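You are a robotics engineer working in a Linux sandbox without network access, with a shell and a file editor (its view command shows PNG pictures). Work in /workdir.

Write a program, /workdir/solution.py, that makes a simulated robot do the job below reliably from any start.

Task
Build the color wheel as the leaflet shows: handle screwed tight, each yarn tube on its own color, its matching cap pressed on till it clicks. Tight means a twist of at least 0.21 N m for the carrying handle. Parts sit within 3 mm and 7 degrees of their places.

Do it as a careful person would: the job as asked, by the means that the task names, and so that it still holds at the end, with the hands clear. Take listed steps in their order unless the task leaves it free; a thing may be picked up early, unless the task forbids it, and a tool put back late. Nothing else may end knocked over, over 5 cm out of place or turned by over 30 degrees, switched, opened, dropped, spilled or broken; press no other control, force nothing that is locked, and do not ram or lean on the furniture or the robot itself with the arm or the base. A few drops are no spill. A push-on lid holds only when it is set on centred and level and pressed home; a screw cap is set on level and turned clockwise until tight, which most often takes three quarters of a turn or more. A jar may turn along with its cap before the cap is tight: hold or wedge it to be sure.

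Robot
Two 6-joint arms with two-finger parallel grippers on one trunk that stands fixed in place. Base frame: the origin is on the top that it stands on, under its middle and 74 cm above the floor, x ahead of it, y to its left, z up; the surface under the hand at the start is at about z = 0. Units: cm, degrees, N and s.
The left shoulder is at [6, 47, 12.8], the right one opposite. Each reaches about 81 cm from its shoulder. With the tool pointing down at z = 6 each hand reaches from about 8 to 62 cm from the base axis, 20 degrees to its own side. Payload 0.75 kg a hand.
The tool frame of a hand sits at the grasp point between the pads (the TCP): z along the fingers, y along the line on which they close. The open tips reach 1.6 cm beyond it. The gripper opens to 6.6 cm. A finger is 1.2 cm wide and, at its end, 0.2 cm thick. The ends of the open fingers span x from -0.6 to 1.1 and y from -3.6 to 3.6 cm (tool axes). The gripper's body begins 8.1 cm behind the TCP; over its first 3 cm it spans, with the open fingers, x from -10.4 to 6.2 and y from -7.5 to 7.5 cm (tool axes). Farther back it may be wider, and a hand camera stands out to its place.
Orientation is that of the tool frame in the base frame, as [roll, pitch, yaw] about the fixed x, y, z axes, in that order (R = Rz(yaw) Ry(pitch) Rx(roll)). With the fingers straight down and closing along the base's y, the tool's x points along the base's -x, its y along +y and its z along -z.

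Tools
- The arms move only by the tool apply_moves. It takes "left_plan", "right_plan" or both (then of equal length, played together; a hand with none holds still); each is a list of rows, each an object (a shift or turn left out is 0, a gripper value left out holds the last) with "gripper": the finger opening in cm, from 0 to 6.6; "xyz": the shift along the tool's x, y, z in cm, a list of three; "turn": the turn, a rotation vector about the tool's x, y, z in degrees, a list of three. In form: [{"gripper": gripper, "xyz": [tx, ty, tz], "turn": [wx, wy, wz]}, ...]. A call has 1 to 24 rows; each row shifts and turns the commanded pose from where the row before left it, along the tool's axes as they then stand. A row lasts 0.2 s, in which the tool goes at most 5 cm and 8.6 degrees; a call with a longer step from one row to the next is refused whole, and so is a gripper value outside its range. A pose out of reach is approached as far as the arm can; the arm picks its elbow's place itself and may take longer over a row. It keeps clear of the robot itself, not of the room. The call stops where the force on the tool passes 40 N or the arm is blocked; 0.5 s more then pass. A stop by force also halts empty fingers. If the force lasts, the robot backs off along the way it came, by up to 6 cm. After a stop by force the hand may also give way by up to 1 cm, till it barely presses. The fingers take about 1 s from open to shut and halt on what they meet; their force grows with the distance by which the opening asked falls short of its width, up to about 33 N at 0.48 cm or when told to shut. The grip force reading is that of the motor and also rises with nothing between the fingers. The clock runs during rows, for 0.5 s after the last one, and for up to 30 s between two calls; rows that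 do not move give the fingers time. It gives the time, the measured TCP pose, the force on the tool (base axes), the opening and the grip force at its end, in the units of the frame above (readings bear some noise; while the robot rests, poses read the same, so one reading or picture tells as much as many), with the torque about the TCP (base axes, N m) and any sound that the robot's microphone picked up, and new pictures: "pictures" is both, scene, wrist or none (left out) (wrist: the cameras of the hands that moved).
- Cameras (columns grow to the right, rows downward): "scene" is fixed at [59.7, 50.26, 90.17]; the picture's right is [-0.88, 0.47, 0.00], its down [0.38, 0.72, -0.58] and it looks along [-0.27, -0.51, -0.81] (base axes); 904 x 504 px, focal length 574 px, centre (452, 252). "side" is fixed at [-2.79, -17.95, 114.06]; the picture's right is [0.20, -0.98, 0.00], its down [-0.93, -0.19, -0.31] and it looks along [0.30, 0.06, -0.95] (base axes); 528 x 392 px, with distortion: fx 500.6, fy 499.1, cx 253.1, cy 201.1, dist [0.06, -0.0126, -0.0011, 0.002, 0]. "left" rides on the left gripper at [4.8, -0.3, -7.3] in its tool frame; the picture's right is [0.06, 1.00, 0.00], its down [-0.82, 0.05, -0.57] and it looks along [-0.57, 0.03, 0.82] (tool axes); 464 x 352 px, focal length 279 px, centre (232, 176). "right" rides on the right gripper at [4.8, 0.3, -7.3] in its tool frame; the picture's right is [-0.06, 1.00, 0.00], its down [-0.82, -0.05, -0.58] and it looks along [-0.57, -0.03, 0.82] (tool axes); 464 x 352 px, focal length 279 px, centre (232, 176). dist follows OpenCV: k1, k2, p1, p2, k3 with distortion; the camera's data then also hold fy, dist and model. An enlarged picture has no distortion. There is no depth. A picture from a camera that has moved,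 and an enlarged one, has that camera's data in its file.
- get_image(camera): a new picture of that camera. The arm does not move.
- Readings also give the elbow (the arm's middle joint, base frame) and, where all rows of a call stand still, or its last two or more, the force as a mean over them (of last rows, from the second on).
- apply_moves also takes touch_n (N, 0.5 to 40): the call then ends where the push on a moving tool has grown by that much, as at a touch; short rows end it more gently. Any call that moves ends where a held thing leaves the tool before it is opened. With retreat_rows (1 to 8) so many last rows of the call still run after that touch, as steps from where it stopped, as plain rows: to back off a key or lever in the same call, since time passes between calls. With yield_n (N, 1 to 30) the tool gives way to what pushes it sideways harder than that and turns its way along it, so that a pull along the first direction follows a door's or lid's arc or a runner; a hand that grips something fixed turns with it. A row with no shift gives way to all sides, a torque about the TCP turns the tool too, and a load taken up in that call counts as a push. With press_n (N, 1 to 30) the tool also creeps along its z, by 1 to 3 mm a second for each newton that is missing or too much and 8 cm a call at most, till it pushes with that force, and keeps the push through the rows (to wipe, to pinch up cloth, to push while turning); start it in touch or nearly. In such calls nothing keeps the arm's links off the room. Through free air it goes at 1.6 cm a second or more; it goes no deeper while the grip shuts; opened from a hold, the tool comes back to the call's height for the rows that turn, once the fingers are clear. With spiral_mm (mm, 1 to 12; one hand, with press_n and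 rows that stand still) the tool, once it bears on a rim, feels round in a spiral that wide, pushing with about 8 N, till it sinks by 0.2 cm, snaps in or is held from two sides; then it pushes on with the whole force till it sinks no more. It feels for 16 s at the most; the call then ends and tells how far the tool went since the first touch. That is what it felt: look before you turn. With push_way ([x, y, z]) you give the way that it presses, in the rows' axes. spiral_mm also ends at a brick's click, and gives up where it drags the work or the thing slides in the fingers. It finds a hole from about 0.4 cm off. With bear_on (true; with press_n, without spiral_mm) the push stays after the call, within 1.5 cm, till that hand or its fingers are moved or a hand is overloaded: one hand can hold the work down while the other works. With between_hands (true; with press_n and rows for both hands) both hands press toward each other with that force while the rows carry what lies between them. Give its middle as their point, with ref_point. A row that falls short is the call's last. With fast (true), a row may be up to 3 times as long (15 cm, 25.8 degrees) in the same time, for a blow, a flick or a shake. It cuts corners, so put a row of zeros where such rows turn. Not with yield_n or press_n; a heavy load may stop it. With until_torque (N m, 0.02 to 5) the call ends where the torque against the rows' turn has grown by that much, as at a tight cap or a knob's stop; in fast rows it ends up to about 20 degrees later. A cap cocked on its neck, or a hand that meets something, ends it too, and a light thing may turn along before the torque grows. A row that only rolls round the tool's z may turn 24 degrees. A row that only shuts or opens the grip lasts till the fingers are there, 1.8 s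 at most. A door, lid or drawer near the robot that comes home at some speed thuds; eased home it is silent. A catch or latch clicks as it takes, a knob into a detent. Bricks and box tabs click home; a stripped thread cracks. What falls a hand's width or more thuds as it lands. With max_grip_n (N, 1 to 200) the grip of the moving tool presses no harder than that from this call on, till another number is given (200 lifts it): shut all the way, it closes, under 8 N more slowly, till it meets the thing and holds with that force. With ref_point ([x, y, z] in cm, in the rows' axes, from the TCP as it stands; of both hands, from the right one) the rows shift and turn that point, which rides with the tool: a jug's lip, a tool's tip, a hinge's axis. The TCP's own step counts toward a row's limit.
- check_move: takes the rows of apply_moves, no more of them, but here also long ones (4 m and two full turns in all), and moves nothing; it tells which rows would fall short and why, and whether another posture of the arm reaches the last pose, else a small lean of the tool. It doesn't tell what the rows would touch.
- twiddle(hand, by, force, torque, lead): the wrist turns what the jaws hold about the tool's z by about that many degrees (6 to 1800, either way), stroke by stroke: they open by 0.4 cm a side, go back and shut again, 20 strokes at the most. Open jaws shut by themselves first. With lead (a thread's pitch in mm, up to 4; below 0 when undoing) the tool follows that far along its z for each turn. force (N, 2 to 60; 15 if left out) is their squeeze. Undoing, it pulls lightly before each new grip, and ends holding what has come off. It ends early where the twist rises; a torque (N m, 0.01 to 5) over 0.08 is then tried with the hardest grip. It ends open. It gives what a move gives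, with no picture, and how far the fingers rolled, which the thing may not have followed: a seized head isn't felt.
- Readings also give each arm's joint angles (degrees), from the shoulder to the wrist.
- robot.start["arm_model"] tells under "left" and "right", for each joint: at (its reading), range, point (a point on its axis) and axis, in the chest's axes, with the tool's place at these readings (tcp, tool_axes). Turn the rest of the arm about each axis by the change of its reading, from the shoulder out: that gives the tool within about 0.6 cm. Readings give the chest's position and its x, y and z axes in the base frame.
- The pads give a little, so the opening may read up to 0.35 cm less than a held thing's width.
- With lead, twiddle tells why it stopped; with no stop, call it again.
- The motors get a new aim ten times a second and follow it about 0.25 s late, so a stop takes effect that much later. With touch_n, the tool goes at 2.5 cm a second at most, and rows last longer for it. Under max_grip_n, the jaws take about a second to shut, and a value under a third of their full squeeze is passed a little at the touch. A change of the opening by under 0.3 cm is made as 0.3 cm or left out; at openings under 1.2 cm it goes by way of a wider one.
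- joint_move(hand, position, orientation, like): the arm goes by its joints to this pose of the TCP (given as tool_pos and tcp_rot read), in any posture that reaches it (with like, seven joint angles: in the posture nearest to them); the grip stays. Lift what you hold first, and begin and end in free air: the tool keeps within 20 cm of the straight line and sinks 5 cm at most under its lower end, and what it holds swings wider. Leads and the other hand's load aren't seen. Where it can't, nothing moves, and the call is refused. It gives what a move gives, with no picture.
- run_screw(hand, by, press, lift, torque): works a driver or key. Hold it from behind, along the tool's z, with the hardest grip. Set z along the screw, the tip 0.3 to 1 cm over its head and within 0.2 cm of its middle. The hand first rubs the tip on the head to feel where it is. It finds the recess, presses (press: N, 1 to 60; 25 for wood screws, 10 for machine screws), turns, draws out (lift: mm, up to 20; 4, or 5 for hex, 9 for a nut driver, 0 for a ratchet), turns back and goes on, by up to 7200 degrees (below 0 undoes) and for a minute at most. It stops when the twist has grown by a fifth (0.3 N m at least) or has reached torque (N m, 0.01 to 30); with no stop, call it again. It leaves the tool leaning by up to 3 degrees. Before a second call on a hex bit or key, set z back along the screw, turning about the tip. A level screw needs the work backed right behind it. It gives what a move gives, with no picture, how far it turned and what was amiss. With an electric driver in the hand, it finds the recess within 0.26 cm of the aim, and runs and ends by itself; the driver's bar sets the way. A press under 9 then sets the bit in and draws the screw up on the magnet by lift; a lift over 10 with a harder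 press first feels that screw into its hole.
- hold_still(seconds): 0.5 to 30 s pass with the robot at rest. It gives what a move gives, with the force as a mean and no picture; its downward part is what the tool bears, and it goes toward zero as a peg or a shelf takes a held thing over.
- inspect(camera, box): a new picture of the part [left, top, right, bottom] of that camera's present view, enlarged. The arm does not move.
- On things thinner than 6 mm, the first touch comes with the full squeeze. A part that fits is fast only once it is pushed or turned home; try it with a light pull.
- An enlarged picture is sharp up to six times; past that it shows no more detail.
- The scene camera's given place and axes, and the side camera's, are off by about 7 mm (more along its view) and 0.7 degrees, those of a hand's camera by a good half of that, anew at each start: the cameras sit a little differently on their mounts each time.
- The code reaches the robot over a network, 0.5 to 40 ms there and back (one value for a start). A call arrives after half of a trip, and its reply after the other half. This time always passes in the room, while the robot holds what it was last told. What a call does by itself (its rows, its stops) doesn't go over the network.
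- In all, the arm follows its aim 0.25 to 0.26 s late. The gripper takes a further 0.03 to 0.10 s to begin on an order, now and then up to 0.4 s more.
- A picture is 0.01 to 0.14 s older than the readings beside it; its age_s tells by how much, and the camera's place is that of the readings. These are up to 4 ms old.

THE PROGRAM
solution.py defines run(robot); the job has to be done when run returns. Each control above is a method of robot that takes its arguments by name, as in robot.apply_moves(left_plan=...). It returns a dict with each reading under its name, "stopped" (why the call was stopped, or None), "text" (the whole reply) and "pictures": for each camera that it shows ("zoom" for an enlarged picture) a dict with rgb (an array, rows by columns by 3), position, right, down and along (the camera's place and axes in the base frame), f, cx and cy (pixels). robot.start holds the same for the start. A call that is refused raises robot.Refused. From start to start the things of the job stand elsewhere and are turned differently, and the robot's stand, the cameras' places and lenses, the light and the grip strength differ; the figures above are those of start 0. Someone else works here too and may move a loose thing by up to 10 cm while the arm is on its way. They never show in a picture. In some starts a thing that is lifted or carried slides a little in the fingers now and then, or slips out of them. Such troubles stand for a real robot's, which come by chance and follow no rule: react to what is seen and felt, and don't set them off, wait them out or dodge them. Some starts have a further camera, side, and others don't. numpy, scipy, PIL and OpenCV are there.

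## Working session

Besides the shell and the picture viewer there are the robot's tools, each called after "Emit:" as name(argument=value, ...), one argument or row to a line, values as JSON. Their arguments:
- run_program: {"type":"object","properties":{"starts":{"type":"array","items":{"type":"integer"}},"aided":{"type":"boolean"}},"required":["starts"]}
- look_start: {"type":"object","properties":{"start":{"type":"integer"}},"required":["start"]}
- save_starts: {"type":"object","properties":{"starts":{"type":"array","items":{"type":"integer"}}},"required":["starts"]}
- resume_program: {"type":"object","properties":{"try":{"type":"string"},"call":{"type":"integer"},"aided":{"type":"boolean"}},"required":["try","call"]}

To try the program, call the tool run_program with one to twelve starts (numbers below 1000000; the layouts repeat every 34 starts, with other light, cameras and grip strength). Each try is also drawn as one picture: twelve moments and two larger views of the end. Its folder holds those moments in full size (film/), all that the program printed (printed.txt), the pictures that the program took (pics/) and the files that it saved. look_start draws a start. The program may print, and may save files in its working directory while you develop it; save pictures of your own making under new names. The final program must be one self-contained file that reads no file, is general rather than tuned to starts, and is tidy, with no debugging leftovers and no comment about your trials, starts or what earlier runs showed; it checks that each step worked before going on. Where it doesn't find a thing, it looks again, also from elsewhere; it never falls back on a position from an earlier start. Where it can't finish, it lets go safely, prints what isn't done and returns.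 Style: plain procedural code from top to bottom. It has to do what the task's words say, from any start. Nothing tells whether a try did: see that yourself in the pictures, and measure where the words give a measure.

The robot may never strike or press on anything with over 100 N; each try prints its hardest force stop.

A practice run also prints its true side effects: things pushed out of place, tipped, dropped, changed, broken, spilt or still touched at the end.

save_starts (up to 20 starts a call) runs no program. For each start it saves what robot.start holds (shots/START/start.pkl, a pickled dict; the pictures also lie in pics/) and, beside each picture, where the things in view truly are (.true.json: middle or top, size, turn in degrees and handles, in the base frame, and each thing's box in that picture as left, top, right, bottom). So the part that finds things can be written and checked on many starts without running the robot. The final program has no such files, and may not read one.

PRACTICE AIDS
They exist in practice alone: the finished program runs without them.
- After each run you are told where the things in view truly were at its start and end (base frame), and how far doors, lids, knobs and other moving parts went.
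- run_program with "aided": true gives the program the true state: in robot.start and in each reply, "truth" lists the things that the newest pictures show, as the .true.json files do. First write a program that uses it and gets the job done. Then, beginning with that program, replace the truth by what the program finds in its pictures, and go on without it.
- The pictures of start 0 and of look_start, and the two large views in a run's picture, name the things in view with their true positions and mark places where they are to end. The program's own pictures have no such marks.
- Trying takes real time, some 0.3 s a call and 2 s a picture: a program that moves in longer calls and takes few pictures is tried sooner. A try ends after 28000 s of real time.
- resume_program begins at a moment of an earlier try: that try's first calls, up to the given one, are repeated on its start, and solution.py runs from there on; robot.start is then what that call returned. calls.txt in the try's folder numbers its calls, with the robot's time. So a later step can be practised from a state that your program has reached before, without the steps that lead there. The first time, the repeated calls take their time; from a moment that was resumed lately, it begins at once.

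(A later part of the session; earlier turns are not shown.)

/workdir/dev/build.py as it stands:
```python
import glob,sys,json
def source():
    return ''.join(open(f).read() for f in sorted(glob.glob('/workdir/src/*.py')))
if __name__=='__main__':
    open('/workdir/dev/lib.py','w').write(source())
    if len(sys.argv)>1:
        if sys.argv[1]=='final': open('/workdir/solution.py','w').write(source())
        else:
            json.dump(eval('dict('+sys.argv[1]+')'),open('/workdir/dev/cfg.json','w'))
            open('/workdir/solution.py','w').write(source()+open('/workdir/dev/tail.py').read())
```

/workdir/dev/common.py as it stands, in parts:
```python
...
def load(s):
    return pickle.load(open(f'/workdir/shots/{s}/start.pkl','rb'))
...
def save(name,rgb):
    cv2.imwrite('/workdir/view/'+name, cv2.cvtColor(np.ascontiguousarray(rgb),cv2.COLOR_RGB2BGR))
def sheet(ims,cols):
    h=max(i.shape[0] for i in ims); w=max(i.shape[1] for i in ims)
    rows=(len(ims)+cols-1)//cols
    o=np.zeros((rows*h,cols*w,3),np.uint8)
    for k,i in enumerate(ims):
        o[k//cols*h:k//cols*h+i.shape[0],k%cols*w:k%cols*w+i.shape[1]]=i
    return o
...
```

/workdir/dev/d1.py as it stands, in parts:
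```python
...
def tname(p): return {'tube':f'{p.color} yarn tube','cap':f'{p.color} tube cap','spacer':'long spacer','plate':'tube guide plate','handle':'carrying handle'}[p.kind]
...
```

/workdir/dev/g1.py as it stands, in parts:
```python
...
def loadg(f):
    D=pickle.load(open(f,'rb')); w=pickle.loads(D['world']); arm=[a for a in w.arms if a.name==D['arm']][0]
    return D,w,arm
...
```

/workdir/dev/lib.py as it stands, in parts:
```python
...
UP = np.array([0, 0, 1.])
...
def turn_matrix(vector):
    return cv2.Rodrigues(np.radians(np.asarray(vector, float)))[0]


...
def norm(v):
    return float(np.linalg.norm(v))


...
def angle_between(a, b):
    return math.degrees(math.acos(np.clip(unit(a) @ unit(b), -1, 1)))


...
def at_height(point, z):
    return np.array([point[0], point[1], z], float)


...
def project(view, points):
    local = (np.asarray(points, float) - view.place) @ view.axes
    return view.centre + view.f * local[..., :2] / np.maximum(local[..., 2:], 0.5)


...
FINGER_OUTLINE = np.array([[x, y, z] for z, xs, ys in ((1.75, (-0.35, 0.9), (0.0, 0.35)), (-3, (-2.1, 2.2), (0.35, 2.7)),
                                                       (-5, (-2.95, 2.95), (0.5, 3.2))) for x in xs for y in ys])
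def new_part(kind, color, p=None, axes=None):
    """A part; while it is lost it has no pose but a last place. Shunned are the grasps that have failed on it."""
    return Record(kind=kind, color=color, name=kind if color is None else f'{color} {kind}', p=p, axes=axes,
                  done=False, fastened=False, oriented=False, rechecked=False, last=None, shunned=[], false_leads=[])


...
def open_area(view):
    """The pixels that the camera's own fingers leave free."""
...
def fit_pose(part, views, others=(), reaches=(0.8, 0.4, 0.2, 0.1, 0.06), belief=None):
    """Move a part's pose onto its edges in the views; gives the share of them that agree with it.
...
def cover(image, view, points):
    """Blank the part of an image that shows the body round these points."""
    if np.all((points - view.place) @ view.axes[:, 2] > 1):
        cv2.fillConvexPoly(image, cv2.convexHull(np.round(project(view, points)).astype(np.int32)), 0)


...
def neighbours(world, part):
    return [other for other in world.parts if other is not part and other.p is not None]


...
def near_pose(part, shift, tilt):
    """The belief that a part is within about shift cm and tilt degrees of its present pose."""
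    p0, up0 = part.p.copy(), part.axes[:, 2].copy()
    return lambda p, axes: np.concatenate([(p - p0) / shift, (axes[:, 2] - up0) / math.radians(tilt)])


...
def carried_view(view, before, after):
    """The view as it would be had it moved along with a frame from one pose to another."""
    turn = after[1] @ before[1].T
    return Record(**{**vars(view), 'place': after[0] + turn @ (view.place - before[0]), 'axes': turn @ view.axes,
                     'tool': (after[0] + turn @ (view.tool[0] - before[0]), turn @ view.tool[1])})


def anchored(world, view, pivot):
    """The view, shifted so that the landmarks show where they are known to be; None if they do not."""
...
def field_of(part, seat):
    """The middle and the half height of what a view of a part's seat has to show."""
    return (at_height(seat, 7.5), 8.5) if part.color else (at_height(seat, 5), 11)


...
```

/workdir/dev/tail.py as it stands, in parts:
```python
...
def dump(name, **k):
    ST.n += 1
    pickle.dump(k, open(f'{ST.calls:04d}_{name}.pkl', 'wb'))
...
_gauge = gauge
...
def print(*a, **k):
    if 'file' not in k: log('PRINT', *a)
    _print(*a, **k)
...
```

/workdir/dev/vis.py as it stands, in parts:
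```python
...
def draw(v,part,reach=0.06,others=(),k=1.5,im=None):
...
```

```bash
cd /workdir/dev; cat g2.py; echo ------; cat g1.py; echo ------; cat tail.py; echo -----; cat lg.sh; ls /workdir/runs/028_start9/*gauge.pkl | wc -l; du -sh /workdir/runs; df -h /workdir | tail -1
```

```text
from g1 import *
from d1 import tname
import lib
_l=lib.landmarks; S=[]
def lm(*a): r=_l(*a); S.append((a[1],r)); return r
lib.landmarks=lm
for f in sorted(glob.glob(f'/workdir/runs/{sys.argv[1]}*/*_gauge.pkl')):
    D,w,arm=loadg(f); part=arm.held.part; o=[]
    for k,v in enumerate(D['views']):
        S.clear(); a=anchored(w,v,field_of(part,D['seat'])[0]); vv,(P,F,N)=S[-1]
        m=np.abs(((project(a or vv,P)-F)*N).sum(1))*norm(v.place-D['seat'])/v.f; low=P[:,2]<2
        o.append(f"{'ok' if a else 'NO'} {low.sum():3d}/{np.mean(m[low]<0.07) if low.any() else 0:.2f} {(~low).sum():3d}/{np.mean(m[~low]<0.07) if (~low).any() else 0:.2f}")
    print(f[-13:-10],part.name[:8].ljust(8),' | '.join(o))
------
from vis import *
import sys,glob
def loadg(f):
    D=pickle.load(open(f,'rb')); w=pickle.loads(D['world']); arm=[a for a in w.arms if a.name==D['arm']][0]
    return D,w,arm
def show(f,k=1.0):
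    D,w,arm=loadg(f); part=arm.held.part; ims=[]
    t=new_part(part.kind,part.color,*D['result'])
    for v in D['views']:
        a=anchored(w,v,at_height(D['seat'],7.5))
        im=draw(a or v,t,others=neighbours(w,part),k=k)
        others=[p for p in w.parts if p.p is not None and norm((p.p-w.wheel)[:2])<16]
        for u in landmarks(w,a or v,0.06,others)[1]*k: cv2.circle(im,(int(u[0]),int(u[1])),1,(255,255,0),-1)
        ims.append(im)
    return ims
if __name__=='__main__':
    fs=[glob.glob(f'/workdir/runs/{sys.argv[1]}*/{int(n):04d}_gauge.pkl')[0] for n in sys.argv[2:]]
    ims=sum((show(f) for f in fs),[])
    cm.save('s1.png',cm.sheet(ims,3))
------


# ================================================================ development only
import pickle, time, copy, json, os, traceback
CFG = json.load(open('/workdir/dev/cfg.json'))
np.set_printoptions(precision=2, suppress=True, linewidth=200)
LOG = open('log.txt', 'w', buffering=1)
ST = Record(calls=0, t=0, n=0, truth={}, world=None, pics=0)
def log(*a): print(f'[{ST.calls} {ST.t:.0f}s]', *a, file=LOG)
class Spy:
    def __init__(s, robot): s.r = robot; s.start = robot.start; s.Refused = robot.Refused
    def __getattr__(s, name):
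        def call(**k):
            ST.calls += 1
            r = getattr(s.r, name)(**k); ST.t = r.get('time_s', ST.t)
            if r.get('truth'):
                t = r['truth']; ST.truth = {x['name']: x for x in (t if isinstance(t, list) else t['things'])}
            for l in r['text'].split('\n'):
                if l.startswith('heard'): log(l)
            if r.get('stopped'): log('STOP', r['stopped'])
            return r
        return call
def tr(p):
    n = {'tube': f'{p.color} yarn tube', 'cap': f'{p.color} tube cap', 'spacer': 'long spacer', 'plate': 'tube guide plate', 'handle': 'carrying handle'}[p.kind]
    t = ST.truth.get(n)
    return f"T{t['centre']} t{t['tilt']}" if t else ''
def ps(p): return f'{p.name} {p.p} up{p.axes[:, 2] * 57.3} h{heading(p.axes[:, 0]):.1f} {tr(p)}' if p.p is not None else f'{p.name} lost'
def bare(v):
    return Record(**{**vars(v), 'hsv': None, 'smooth': None, 'labels': None, 'likeness': {}})
def snapshot(world):
    rob = world.robot
    for x in (world, *world.arms): x.robot = None
    s = pickle.dumps(world)
    for x in (world, *world.arms): x.robot = rob
    return s
def dump(name, **k):
    ST.n += 1
    pickle.dump(k, open(f'{ST.calls:04d}_{name}.pkl', 'wb'))
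def wrapf(name, after=None, before=None):
    f = globals()[name]
    def g(*a, **k):
        t = time.process_time(); b = before(*a, **k) if before else None
        r = f(*a, **k)
        if after: after(Record(r=r, b=b, dt=time.process_time() - t), *a, **k)
        return r
    globals()[name] = g
def sd(s):
    if not hasattr(s, 'tool'): return 'held'
    return f'{s.arm.name} c{s.cost:.1f} lean{lean_of(s.hold) * -np.sign(s.hold.axes[0, 2] + 1e-9):.0f} p{s.p} w{s.width:.1f} q{s.q.round()}'
_fit = fit_pose
def fit_pose(part, views, *a, **k):
    ST.fit = ST.share = _fit(part, views, *a, **k); ST.views = views
    return ST.share
_pres = presence
def presence(*a):
    ST.share = _pres(*a); return ST.share
wrapf('plan_move', lambda o, w, p, t: log(f'PLAN {o.dt:.1f}s', p.name, '\n    take', sd(o.r[0]), '\n    seat' if o.r[2] else '\n    put', sd(o.r[1])))
def _rb(w, p, v, *a):
    if CFG.get('dump'): dump('refit', world=snapshot(w), part=p.name, views=[bare(x) for x in v], args=a, truth=ST.truth)
    return p.p
wrapf('refit', lambda o, w, p, v, *a: log('refit', ps(p), f'sh{ST.share:.2f} d{p.p - o.b}'), _rb)
def _lu(o, w, a):
    p = a.held.part; log('lined up', p.p + BODY[p.kind][0][1] * p.axes[:, 2] - seat_of(w, p)[0], 'calls', ST.calls - o.b)
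wrapf('line_up', _lu, lambda w, a: ST.calls)
wrapf('refit_in_hand', lambda o, w, a: log('inhand', ps(a.held.part), f'sh{ST.share:.2f} d{a.held.p - o.b.p} {angle_between(a.held.axes[:, 2], o.b.axes[:, 2]):.1f}'), lambda w, a: a.held)
wrapf('right_way_round', lambda o, w, p, v: log('evidence', round(float(o.r), 2)))
wrapf('set_grip', lambda o, a, w, *f: log('grip', a.name, round(w, 1), '->', a.width))
wrapf('lower', lambda o, a, p, *x: log('lowered', a.p - p, 'F', a.force, ps(a.held.part).split(' up')[0] if a.held else ''))
wrapf('press', lambda o, a, d: log('pressed', o.r, a.force, a.held.part.p if a.held else a.p))
wrapf('twist', lambda o, a, *x: log('twist', o.r, round(a.q[5] - o.b), a.torque, a.force, a.p), lambda a: a.q[5])
wrapf('tighten', lambda o, a, f: log('TIGHTEN', o.r, f, round(a.q[5] - o.b), a.torque), lambda a, f: a.q[5])
def _g(o, w, a, posts, seat):
    p = a.held.part
    log(f'gauge {o.dt:.1f}s', ps(p), f'sh{ST.share:.2f} n{len(ST.views)} miss{(p.p + BODY[p.kind][0][1] * p.axes[:, 2] - seat)[:2]} d{p.p - o.b[0]}')
def _gb(w, a, *x):
    ST.raw = []; return a.held.part.p,
wrapf('gauge', _g, _gb)
_gauge = gauge
def gauge(w, a, posts, seat):
    snap = snapshot(w); p = a.held.part
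    try: _gauge(w, a, posts, seat)
    finally:
        if CFG.get('dump'): dump('gauge', world=snap, arm=a.name, seat=seat, views=ST.raw, truth=ST.truth, result=(p.p, p.axes))
ST.raw = []
def _a(o, w, v, pivot):
    ST.raw.append(bare(v))
    if o.r is None or CFG.get('anchors'): log('   anchor', v.hand, None if o.r is None else f'{pivot - v.place - (pivot - o.r.place) @ o.r.axes @ v.axes.T} {turn_vector(o.r.axes @ v.axes.T)} az{heading(v.place - pivot):.0f}')
wrapf('anchored', _a)
wrapf('measure', lambda o, w, p, *x: log('MEASURED', o.r, ps(p), f'sh{ST.fit:.2f}/{ST.share:.2f} n{len(x[0])}', o.r and p.p - seat_of(w, p)[0]))
wrapf('detect', lambda o, w, parts, v: log(f'detect {o.dt:.1f}s', *['\n    ' + ps(p) for p in parts]))
def _ck(w, part):
    open(f'state_{ST.calls:04d}.pkl', 'wb').write(snapshot(w))
wrapf('advance', None, _ck)
_print = print
def print(*a, **k):
    if 'file' not in k: log('PRINT', *a)
    _print(*a, **k)
_gb2 = get_bearings
def get_bearings(w):
    if CFG.get('state'):
        robot = w.robot
        vars(w).update(vars(pickle.load(open(CFG['state'], 'rb')))); ST.calls = int(CFG['state'][-8:-4])
        for x in (w, *w.arms): x.robot = robot
    else:
        _gb2(w)
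    ST.world = w
    log('wheel', w.wheel)
_work_on = work_on
class Enough(BaseException): pass
def work_on(w, part, fin):
    if sum(p.done for p in w.parts) >= CFG.get('count', 99): raise Enough
    _work_on(w, part, fin)
if CFG.get('hook'): exec(open(CFG['hook']).read())
_run = run
def run(robot):
    try:
        _run(Spy(robot))
    except Enough:
        pass
    except Exception:
        log(traceback.format_exc()); _print(traceback.format_exc()[-150:])
    log('END cpu', time.process_time())
-----
#!/bin/bash
# compact log view: lg.sh RUN from to
f=$(ls /workdir/runs/$1*/log.txt | head -1)
sed -n "${2:-1},${3:-9999}p" $f | sed -E 's/\[ +/[/g; s/ +\]/]/g; s/  +/ /g; s/ h-?[0-9.]+ / /; s/ 5[67]\.[0-9]*\]/]/' | cut -c1-${4:-170}
37
2.5G	/workdir/runs
/dev/vda        252G  4.2G   77G   6% /
```

```bash
cd /workdir/dev; python build.py; cat > g3.py <<'E'
from g1 import *
from d1 import tname
import lib, time
def prep(f):
    D,w,arm=loadg(f); part=arm.held.part
    field=field_of(part,D['seat'])
    ws=[v for v in D['views'] if v.hand!=arm.name]; os_=[v for v in D['views'] if v.hand==arm.name]
    views=[anchored(w,v,field[0]) for v in ws]
    views=[carried_view(v,v.watched,(arm.p,arm.axes)) for v in views if v]
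    own=anchored(w,os_[0],at_height(D['seat'],6)) if os_ else None
    return D,w,arm,part,views,own,(os_[0] if os_ else None)
def truth_of(D,w,part):
    T=D['truth']; t=T.get(tname(part))
    ref=T.get('tube guide plate') if part.color else T.get('color wheel base')
    if not t or not ref: return None
    mine=w.plate.p if part.color else at_height(w.wheel,ref['centre'][2])
    return np.array(t['centre'])-np.array(ref['centre'])+mine, t['tilt']
if __name__=='__main__':
    out=[]
    for f in sorted(glob.glob('/workdir/runs/02[5-9]*/*_gauge.pkl')):
        D,w,arm=loadg(f)
        if arm.held.part.kind!='cap': continue
        r=prep(f)
        for v in r[4]+[r[5],r[6]]:
            if v: v.hsv=v.smooth=v.labels=None; v.likeness={}
        out.append((f,)+r)
    pickle.dump(out,open('caps.pkl','wb')); print(len(out))
    t=list(out[0][1]['truth'].values())[3]; print(t)
E
time python g3.py
```

```text
58
{'name': 'red yarn tube', 'centre': [36.4, 13.3, 5.8], 'size': [2.5, 2.5, 9.5], 'yaw': 32.0, 'tilt': 0, 'foot_top_z': [1.0, 10.5]}
real	0m13.211s
user	0m11.189s
sys	0m2.079s
```

```bash
cd /workdir/dev; cat > g4.py <<'E'
from g3 import *
C=pickle.load(open('caps.pkl','rb'))
def fit(w,arm,part,views,own,use_own,swings=(0,-12,12,-25,25),early=0.7):
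    pads, best, most = arm.p + arm.axes[:, 2], None, 0.0
    for swing in swings:
        turn = turn_matrix(swing * arm.axes[:, 1])
        trial = new_part(part.kind, part.color, pads + turn @ (part.p - pads), turn @ part.axes)
        near = near_pose(trial, 0.4, 4)
        def belief(p, axes):
            centred = [(p - own.tool[0]) @ own.tool[1][:, 1] / 0.12] if own else []
            return [*centred, axes[:, 2] @ arm.axes[:, 1] / 0.015, *near(p, axes)]
        share = fit_pose(trial, views+([own] if own and use_own else []), neighbours(w, part), (1.2, 0.6, 0.3, 0.15, 0.1, 0.06), belief)
        if share > most: best, most, sh = trial, share + 0.05, share
        if share > early: break
    return best,most-0.05
if __name__=='__main__':
  for f,D,w,arm,part,views,own,raw in C:
    tp,tt=truth_of(D,w,part); o=f'{f[14:24]} {f[-13:-10]} {part.color[:3]} T{tt:3d} own{own is not None:d} n{len(views)}'
    o+=f' pri {norm((part.p-tp)[:2]):.2f} {angle_between(part.axes[:,2],UP):3.0f}'
    for u in (0,1):
        b,s=fit(w,arm,part,views,own,u)
        if b is None: o+=' | none'; continue
        e=b.p-tp
        o+=f' | {norm(e[:2]):.2f} {e[2]:5.2f} t{angle_between(b.axes[:,2],UP):3.0f} s{s:.2f}'
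    print(o)
E
time python g4.py
```

```text
026_start8 055 red T  1 own1 n2 pri 0.17   0 | 0.08  0.25 t  2 s0.83 | 0.10  0.23 t  2 s0.67
026_start8 056 red T  1 own1 n2 pri 0.12   0 | 0.11  0.19 t  0 s0.81 | 0.02  0.15 t  0 s0.64
026_start8 060 ora T  1 own1 n2 pri 0.31   0 | 0.12  0.26 t  1 s0.90 | 0.11  0.19 t  2 s0.61
026_start8 061 ora T  1 own1 n2 pri 0.12   0 | 0.07  0.12 t  1 s0.80 | 0.03  0.09 t  0 s0.75
026_start8 064 yel T  0 own0 n2 pri 0.29   0 | 0.16 -0.02 t  1 s0.74 | 0.16 -0.02 t  1 s0.74
026_start8 065 yel T  1 own0 n2 pri 0.07   0 | 0.07 -0.03 t  1 s0.78 | 0.07 -0.03 t  1 s0.78
026_start8 070 pur T  0 own1 n2 pri 0.26   0 | 0.11  0.12 t  1 s0.82 | 0.08  0.07 t  1 s0.82
026_start8 073 pur T  0 own1 n2 pri 0.21   0 | 0.07  0.12 t  2 s0.74 | 0.04  0.05 t  1 s0.76
026_start8 074 pur T  2 own1 n2 pri 0.11   0 | 0.02  0.08 t  1 s0.83 | 0.04  0.05 t  2 s0.74
026_start8 077 blu T  0 own1 n2 pri 0.28   0 | 0.10  0.10 t  1 s0.86 | 0.09  0.10 t  2 s0.74
026_start8 078 blu T  1 own1 n2 pri 0.04   0 | 0.05 -0.00 t  0 s0.80 | 0.06 -0.01 t  1 s0.79
026_start8 081 gre T  0 own1 n2 pri 0.32   0 | 0.04  0.14 t  1 s0.85 | 0.07  0.11 t  1 s0.79
026_start8 082 gre T  1 own1 n2 pri 0.04   0 | 0.05  0.14 t  0 s0.86 | 0.04  0.14 t  0 s0.82
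028_start2 623 red T 25 own1 n2 pri 0.09   0 | 0.03  0.04 t 23 s0.61 | 0.02 -0.03 t 25 s0.65
028_start2 655 red T  1 own1 n2 pri 0.07   0 | 0.13  0.15 t  1 s0.77 | 0.05  0.11 t  2 s0.62
028_start2 661 red T  1 own1 n2 pri 0.14   0 | 0.14  0.07 t  1 s0.77 | 0.05  0.03 t  3 s0.62
028_start2 695 ora T  0 own1 n2 pri 0.38   0 | 0.06  0.12 t  0 s0.82 | 0.11  0.09 t  2 s0.52
028_start2 701 ora T  1 own1 n2 pri 0.13   0 | 0.13  0.06 t  0 s0.68 | 0.11  0.04 t  2 s0.53
028_start2 725 ora T  0 own1 n2 pri 0.09   0 | 0.03  0.12 t  2 s0.80 | 0.04 -0.00 t  4 s0.54
028_start2 764 yel T  1 own1 n2 pri 0.20   0 | 0.22 -0.10 t  0 s0.84 | 0.08 -0.14 t  1 s0.56
028_start2 770 yel T  2 own1 n2 pri 0.17   0 | 0.15 -0.02 t  3 s0.70 | 0.11  0.01 t  1 s0.74
028_start2 840 pur T  1 own1 n2 pri 0.07   0 | 0.07  0.20 t  1 s0.84 | 0.10  0.18 t  3 s0.68
028_start2 846 pur T  1 own1 n2 pri 0.13   0 | 0.17  0.22 t  0 s0.69 | 0.05  0.18 t  3 s0.46
028_start2 900 blu T  1 own1 n2 pri 0.19   0 | 0.04  0.12 t  2 s0.77 | 0.07  0.13 t  2 s0.67
028_start2 906 blu T  2 own1 n2 pri 0.12   0 | 0.13 -0.05 t  1 s0.69 | 0.09 -0.03 t  1 s0.57
028_start2 965 gre T  1 own1 n2 pri 0.12   0 | 0.26  0.14 t  3 s0.74 | 0.16  0.06 t  1 s0.65
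028_start2 971 gre T  0 own0 n2 pri 0.09   0 | 0.10  0.07 t  0 s0.81 | 0.10  0.07 t  0 s0.81
028_start4 494 red T  1 own1 n2 pri 0.24   1 | 0.07  0.04 t  2 s0.61 | 0.01  0.06 t  1 s0.62
028_start4 500 red T  2 own1 n2 pri 0.12   0 | 0.12 -0.05 t  1 s0.78 | 0.14 -0.04 t  1 s0.77
028_start4 529 ora T  1 own1 n2 pri 0.14   1 | 0.21  0.19 t  3 s0.88 | 0.20  0.19 t  3 s0.63
028_start4 535 ora T  2 own1 n2 pri 0.18   0 | 0.14  0.01 t  0 s0.70 | 0.11 -0.07 t  0 s0.65
028_start4 573 yel T  1 own1 n2 pri 0.05   0 | 0.07  0.08 t  4 s0.70 | 0.01  0.11 t  1 s0.75
028_start4 579 yel T  5 own1 n2 pri 0.11   0 | 0.08 -0.05 t  2 s0.77 | 0.05 -0.04 t  4 s0.74
028_start4 631 pur T  1 own1 n2 pri 0.10   0 | 0.09 -0.07 t  0 s0.88 | 0.11 -0.05 t  1 s0.68
028_start4 637 pur T  1 own1 n2 pri 0.16   0 | 0.15  0.06 t  0 s0.95 | 0.13  0.06 t  0 s0.70
028_start4 667 blu T  0 own1 n2 pri 0.13   0 | 0.06  0.20 t  2 s0.76 | 0.11  0.19 t  0 s0.64
028_start4 673 blu T  2 own1 n2 pri 0.11   0 | 0.12 -0.12 t 14 s0.49 | 0.10 -0.04 t  7 s0.57
028_start4 715 gre T  0 own1 n2 pri 0.16   0 | 0.09  0.06 t  0 s0.84 | 0.04  0.05 t  0 s0.73
028_start4 721 gre T  1 own1 n2 pri 0.04   0 | 0.04  0.07 t  1 s0.82 | 0.04  0.01 t  1 s0.64
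028_start9 548 red T  0 own1 n2 pri 0.10   0 | 0.11 -0.00 t  1 s0.77 | 0.08  0.05 t  1 s0.61
028_start9 554 red T  1 own1 n2 pri 0.12   0 | 0.09  0.04 t  1 s0.65 | 0.07  0.02 t  1 s0.65
028_start9 588 ora T 23 own1 n2 pri 0.04   0 | 0.31 -0.17 t 25 s0.46 | 0.06 -0.03 t 22 s0.78
028_start9 598 ora T 33 own1 n2 pri 0.17   0 | none | 0.27 -0.01 t  2 s0.42
028_start9 628 ora T  0 own1 n2 pri 0.04   0 | 0.04  0.03 t  1 s0.78 | 0.10 -0.00 t  2 s0.67
028_start9 634 ora T  1 own1 n2 pri 0.08   0 | 0.09  0.09 t  0 s0.79 | 0.06 -0.01 t  5 s0.57
028_start9 663 yel T  0 own1 n2 pri 0.10   0 | none | 0.05 -0.02 t  2 s0.64
028_start9 669 yel T  2 own1 n2 pri 0.06   0 | 0.09  0.07 t  1 s0.59 | 0.14 -0.01 t  1 s0.67
028_start9 712 pur T  0 own1 n2 pri 0.09   0 | 0.04  0.06 t  1 s0.68 | 0.05  0.06 t  1 s0.69
028_start9 718 pur T  1 own1 n2 pri 0.05   0 | 0.05 -0.08 t  1 s0.64 | 0.03 -0.08 t  1 s0.68
028_start9 778 blu T  2 own1 n2 pri 0.12   0 | 0.08  0.13 t  2 s0.88 | 0.16  0.12 t  2 s0.65
028_start9 784 blu T  2 own1 n2 pri 0.12   0 | 0.25  0.06 t  1 s0.90 | 0.15 -0.08 t  1 s0.67
028_start9 814 blu T  0 own1 n2 pri 0.06   0 | 0.06  0.17 t  1 s0.78 | 0.10  0.15 t  7 s0.57
028_start9 820 blu T  1 own1 n2 pri 0.04   1 | 0.14 -0.17 t 11 s0.46 | 0.08 -0.02 t  2 s0.78
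028_start9 830 blu T 10 own1 n2 pri 0.12   0 | 0.08  0.10 t 11 s0.67 | 0.06  0.05 t 14 s0.67
028_start9 840 blu T  0 own1 n2 pri 0.14   0 | 0.17  0.17 t  1 s0.72 | 0.14  0.14 t  7 s0.52
028_start9 846 blu T  0 own1 n2 pri 0.08   0 | 0.06  0.00 t  0 s0.73 | 0.08 -0.06 t  0 s0.61
028_start9 880 gre T  0 own1 n2 pri 0.12   0 | 0.18  0.03 t  2 s0.69 | 0.07  0.06 t  1 s0.66
028_start9 886 gre T  1 own1 n2 pri 0.02   0 | 0.05  0.16 t  0 s0.72 | 0.12  0.11 t  1 s0.63
real	0m16.365s
user	0m16.088s
sys	0m0.483s
```

```bash
cd /workdir/dev; cat vis.py; cat > g5.py <<'E'
from g4 import *
ims=[]
for key in sys.argv[1:]:
    a,b=key.split(':')
    f,D,w,arm,part,views,own,raw=[c for c in C if a in c[0] and f'{int(b):04d}_g' in c[0]][0]
    best,s=fit(w,arm,part,views,own,1)
    for v in views+[own]:
        im=draw(v,best,others=neighbours(w,part),k=3)
        c=(project(v,best.p)*3).astype(int); r=int(2.6*v.f/norm(v.place-best.p)*3)
        im=cv2.copyMakeBorder(im,r,r,r,r,cv2.BORDER_CONSTANT)[c[1]:c[1]+2*r,c[0]:c[0]+2*r]
        ims.append(cv2.resize(im,(330,330),interpolation=cv2.INTER_AREA))
cm.save('s1.png',cm.sheet(ims,3))
E
python g5.py 028_start9:814 028_start4:673 028_start9:598 028_start2:846
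```

```text
from lib import *; import lib, common as cm, pickle
np.set_printoptions(precision=2,suppress=True,linewidth=200)
def fresh(v):
    v.hsv=v.smooth=v.labels=v.free=None; v.likeness={}
    if not hasattr(v,'balance'): v.balance=np.ones(3)
    return v
def draw(v,part,reach=0.06,others=(),k=1.5,im=None):
    if im is None:
        im=cv2.resize(v.rgb,None,fx=k,fy=k,interpolation=cv2.INTER_CUBIC)
        cs,_=cv2.findContours(open_area(v),cv2.RETR_LIST,cv2.CHAIN_APPROX_SIMPLE); cv2.drawContours(im,[(c*k).astype(np.int32) for c in cs],-1,(0,120,255),1)
    loc,found,n,_=find_edges(v,part,reach,others)
    eye=(v.place-part.p)@part.axes
    pieces=plate_edges(eye) if part.kind=='plate' else [p for s in VISIBLE[part.kind] for p in cylinder_edges(*s,eye)]
    P=np.concatenate([p[0] for p in pieces])
    for u in project(v,part.p+P@part.axes.T)*k: cv2.circle(im,(int(u[0]),int(u[1])),1,(0,255,255),-1)
    for u in found*k: cv2.circle(im,(int(u[0]),int(u[1])),1,(255,0,255),-1)
    return im
def part_of(n,t):
    w=n.split(); kind={'tube':'tube','cap':'cap','spacer':'spacer','handle':'handle','plate':'plate'}[w[-1]]
    return new_part(kind,w[0] if w[0] in COLORS else None,np.array(t['centre'],float),np.eye(3))
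def survey_data(s,run='021'):
    import glob
    return pickle.load(open(glob.glob(f'/workdir/runs/{run}_start{s}/survey.pkl')[0],'rb'))
SS=[35,36,44,54,56,62,64,65]
```

View /workdir/view/s1.png

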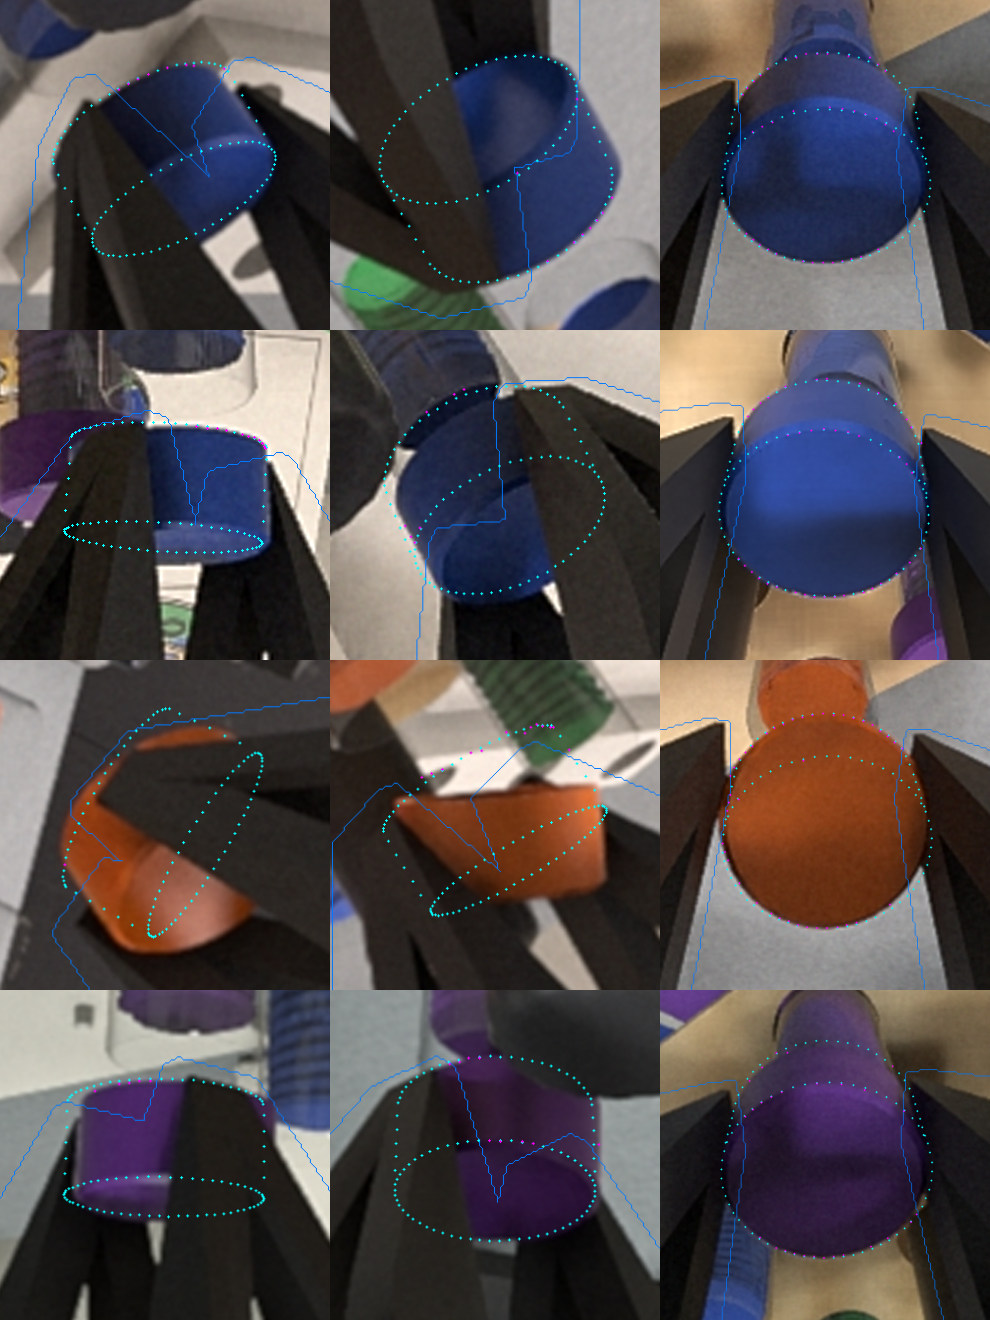

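```bash
cd /workdir/dev; cat > g6.py <<'E'
from g3 import *
C=pickle.load(open('caps.pkl','rb'))
def mask2(view, arm, grow=1.15):
    view.free=None
    for side in (-1, 1):
        if side*(view.place-arm.p)@arm.axes[:,1] > 0:
            corners = (FINGER_OUTLINE + [0, arm.width / 2 - 0.1, 0]) * [grow, side, 1]
            cover(open_area(view), view, arm.p + corners @ arm.axes.T)
def fit(w,arm,part,views,own,use_own,swings=(0,-12,12,-25,25),early=0.7,tilt=4):
    pads, best, most = arm.p + arm.axes[:, 2], None, 0.0
    for swing in swings:
        turn = turn_matrix(swing * arm.axes[:, 1])
        trial = new_part(part.kind, part.color, pads + turn @ (part.p - pads), turn @ part.axes)
        near = near_pose(trial, 0.4, tilt)
        def belief(p, axes):
            centred = [(p - own.tool[0]) @ own.tool[1][:, 1] / 0.12] if own else []
            return [*centred, axes[:, 2] @ arm.axes[:, 1] / 0.015, *near(p, axes)]
        share = fit_pose(trial, views+([own] if own and use_own else []), neighbours(w, part), (1.2, 0.6, 0.3, 0.15, 0.1, 0.06), belief)
        if share > most: best, most, sh = trial, share + 0.05, share
        if share > early: break
    return best,most-0.05
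if __name__=='__main__':
  E=[[],[]]
  for f,D,w,arm,part,views,own,raw in C:
    for v in views: mask2(v,arm)
    tp,tt=truth_of(D,w,part); o=f'{f[14:24]} {f[-13:-10]} {part.color[:3]} T{tt:3d}'
    bad=False
    for u in (0,1):
        b,s=fit(w,arm,part,views,own,u)
        if b is None: o+=' | none'; bad=True; continue
        e=b.p-tp; t=angle_between(b.axes[:,2],UP); E[u].append([norm(e[:2]),abs(t-tt),s])
        bad|=norm(e[:2])>0.17 or abs(t-tt)>3 or s<0.55
        o+=f' | {norm(e[:2]):.2f} {e[2]:5.2f} t{t:3.0f} s{s:.2f}'
    if bad: print(o)
  for e in E: print(np.mean(e,0),np.percentile(e,90,0))
E
time python g6.py
```

```text
026_start8 060 ora T  1 | 0.12  0.26 t  1 s0.84 | 0.04  0.20 t  5 s0.57
028_start2 701 ora T  1 | 0.08  0.13 t  5 s0.75 | 0.12  0.07 t  1 s0.59
028_start2 725 ora T  0 | 0.03  0.15 t  5 s0.65 | 0.07  0.07 t  1 s0.58
028_start2 764 yel T  1 | 0.18 -0.07 t  1 s0.66 | 0.06 -0.08 t  2 s0.55
028_start2 846 pur T  1 | 0.15  0.28 t  3 s0.72 | 0.05  0.18 t  3 s0.53
028_start2 965 gre T  1 | 0.18  0.16 t  3 s0.79 | 0.04  0.09 t  2 s0.62
028_start4 529 ora T  1 | 0.19  0.19 t  3 s0.82 | 0.20  0.20 t  3 s0.72
028_start4 535 ora T  2 | 0.24  0.07 t  0 s0.75 | 0.13  0.00 t  0 s0.65
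028_start4 667 blu T  0 | 0.03  0.23 t  5 s0.82 | 0.10  0.18 t  1 s0.63
028_start9 554 red T  1 | 0.18  0.06 t  0 s0.65 | 0.06  0.03 t  1 s0.57
028_start9 588 ora T 23 | 0.05  0.03 t 17 s0.43 | 0.06 -0.01 t 23 s0.63
028_start9 598 ora T 33 | 0.24  0.40 t 15 s0.40 | 0.12  0.24 t 17 s0.36
028_start9 634 ora T  1 | 0.10  0.15 t  3 s0.82 | 0.11  0.07 t  4 s0.56
028_start9 663 yel T  0 | 0.13  0.01 t  4 s0.66 | 0.06 -0.01 t  3 s0.61
028_start9 669 yel T  2 | 0.07  0.12 t  2 s0.65 | 0.13  0.05 t  6 s0.61
028_start9 712 pur T  0 | 0.04  0.06 t  1 s0.50 | 0.05  0.06 t  0 s0.58
028_start9 718 pur T  1 | 0.06 -0.02 t  4 s0.64 | 0.05 -0.06 t  0 s0.68
028_start9 784 blu T  2 | 0.14  0.07 t  2 s0.70 | 0.13  0.06 t  3 s0.44
028_start9 814 blu T  0 | 0.05  0.17 t  2 s0.57 | 0.09  0.16 t  6 s0.59
028_start9 830 blu T 10 | 0.10  0.20 t  7 s0.62 | 0.06  0.06 t 14 s0.56
028_start9 840 blu T  0 | 0.10  0.15 t  2 s0.61 | 0.09  0.15 t  2 s0.51
028_start9 846 blu T  0 | 0.05  0.00 t  0 s0.55 | 0.06 -0.04 t  1 s0.60
028_start9 880 gre T  0 | 0.18  0.03 t  2 s0.67 | 0.12  0.05 t  2 s0.61
[0.1  1.82 0.71] [0.18 3.56 0.82]
[0.08 1.54 0.64] [0.13 2.82 0.75]
real	0m19.296s
user	0m18.947s
sys	0m0.536s
```

```bash
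cd /workdir/dev; cat > g7.py <<'E'
from g6 import *
for c in C:
    for v in c[5]: mask2(v,c[3])
for tilt,sw in ((2,(0,-12,12,-24,24,-36,36)),(1,(0,-10,10,-20,20,-32,32))):
  E=[]
  for f,D,w,arm,part,views,own,raw in C:
    tp,tt=truth_of(D,w,part); o=f'{f[14:24]} {f[-13:-10]} {part.color[:3]} T{tt:3d}'
    b,s=fit(w,arm,part,views,own,1,sw,0.62,tilt)
    e=b.p-tp; t=angle_between(b.axes[:,2],UP); E.append([norm(e[:2]),abs(t-tt),s])
    if norm(e[:2])>0.17 or abs(t-tt)>3 or s<0.5 or tt>8: print(o+f' | {norm(e[:2]):.2f} {e[2]:5.2f} t{t:3.0f} s{s:.2f}')
  print(np.mean(E,0),np.percentile(E,90,0))
E
time python g7.py
```

```text
028_start2 623 red T 25 | 0.03 -0.04 t 24 s0.57
028_start4 529 ora T  1 | 0.21  0.20 t  3 s0.71
028_start9 588 ora T 23 | 0.06 -0.02 t 23 s0.66
028_start9 598 ora T 33 | 0.21  0.34 t 13 s0.41
028_start9 814 blu T  0 | 0.08  0.10 t  3 s0.60
028_start9 830 blu T 10 | 0.14  0.16 t 11 s0.56
028_start9 840 blu T  0 | 0.10  0.14 t  2 s0.46
[0.08 1.25 0.64] [0.13 1.82 0.77]
028_start2 623 red T 25 | 0.04 -0.03 t 21 s0.52
028_start2 764 yel T  1 | 0.06 -0.10 t  1 s0.45
028_start2 846 pur T  1 | 0.02  0.25 t  0 s0.46
028_start4 529 ora T  1 | 0.20  0.20 t  3 s0.70
028_start4 579 yel T  5 | 0.08 -0.01 t  2 s0.74
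028_start9 588 ora T 23 | 0.04 -0.01 t 20 s0.58
028_start9 598 ora T 33 | 0.09  0.20 t 21 s0.41
028_start9 634 ora T  1 | 0.08  0.05 t  0 s0.50
028_start9 830 blu T 10 | 0.15  0.17 t 10 s0.53
028_start9 840 blu T  0 | 0.10  0.13 t  0 s0.44
[0.08 1.04 0.62] [0.13 1.66 0.74]
real	0m26.011s
user	0m25.646s
sys	0m0.560s
```

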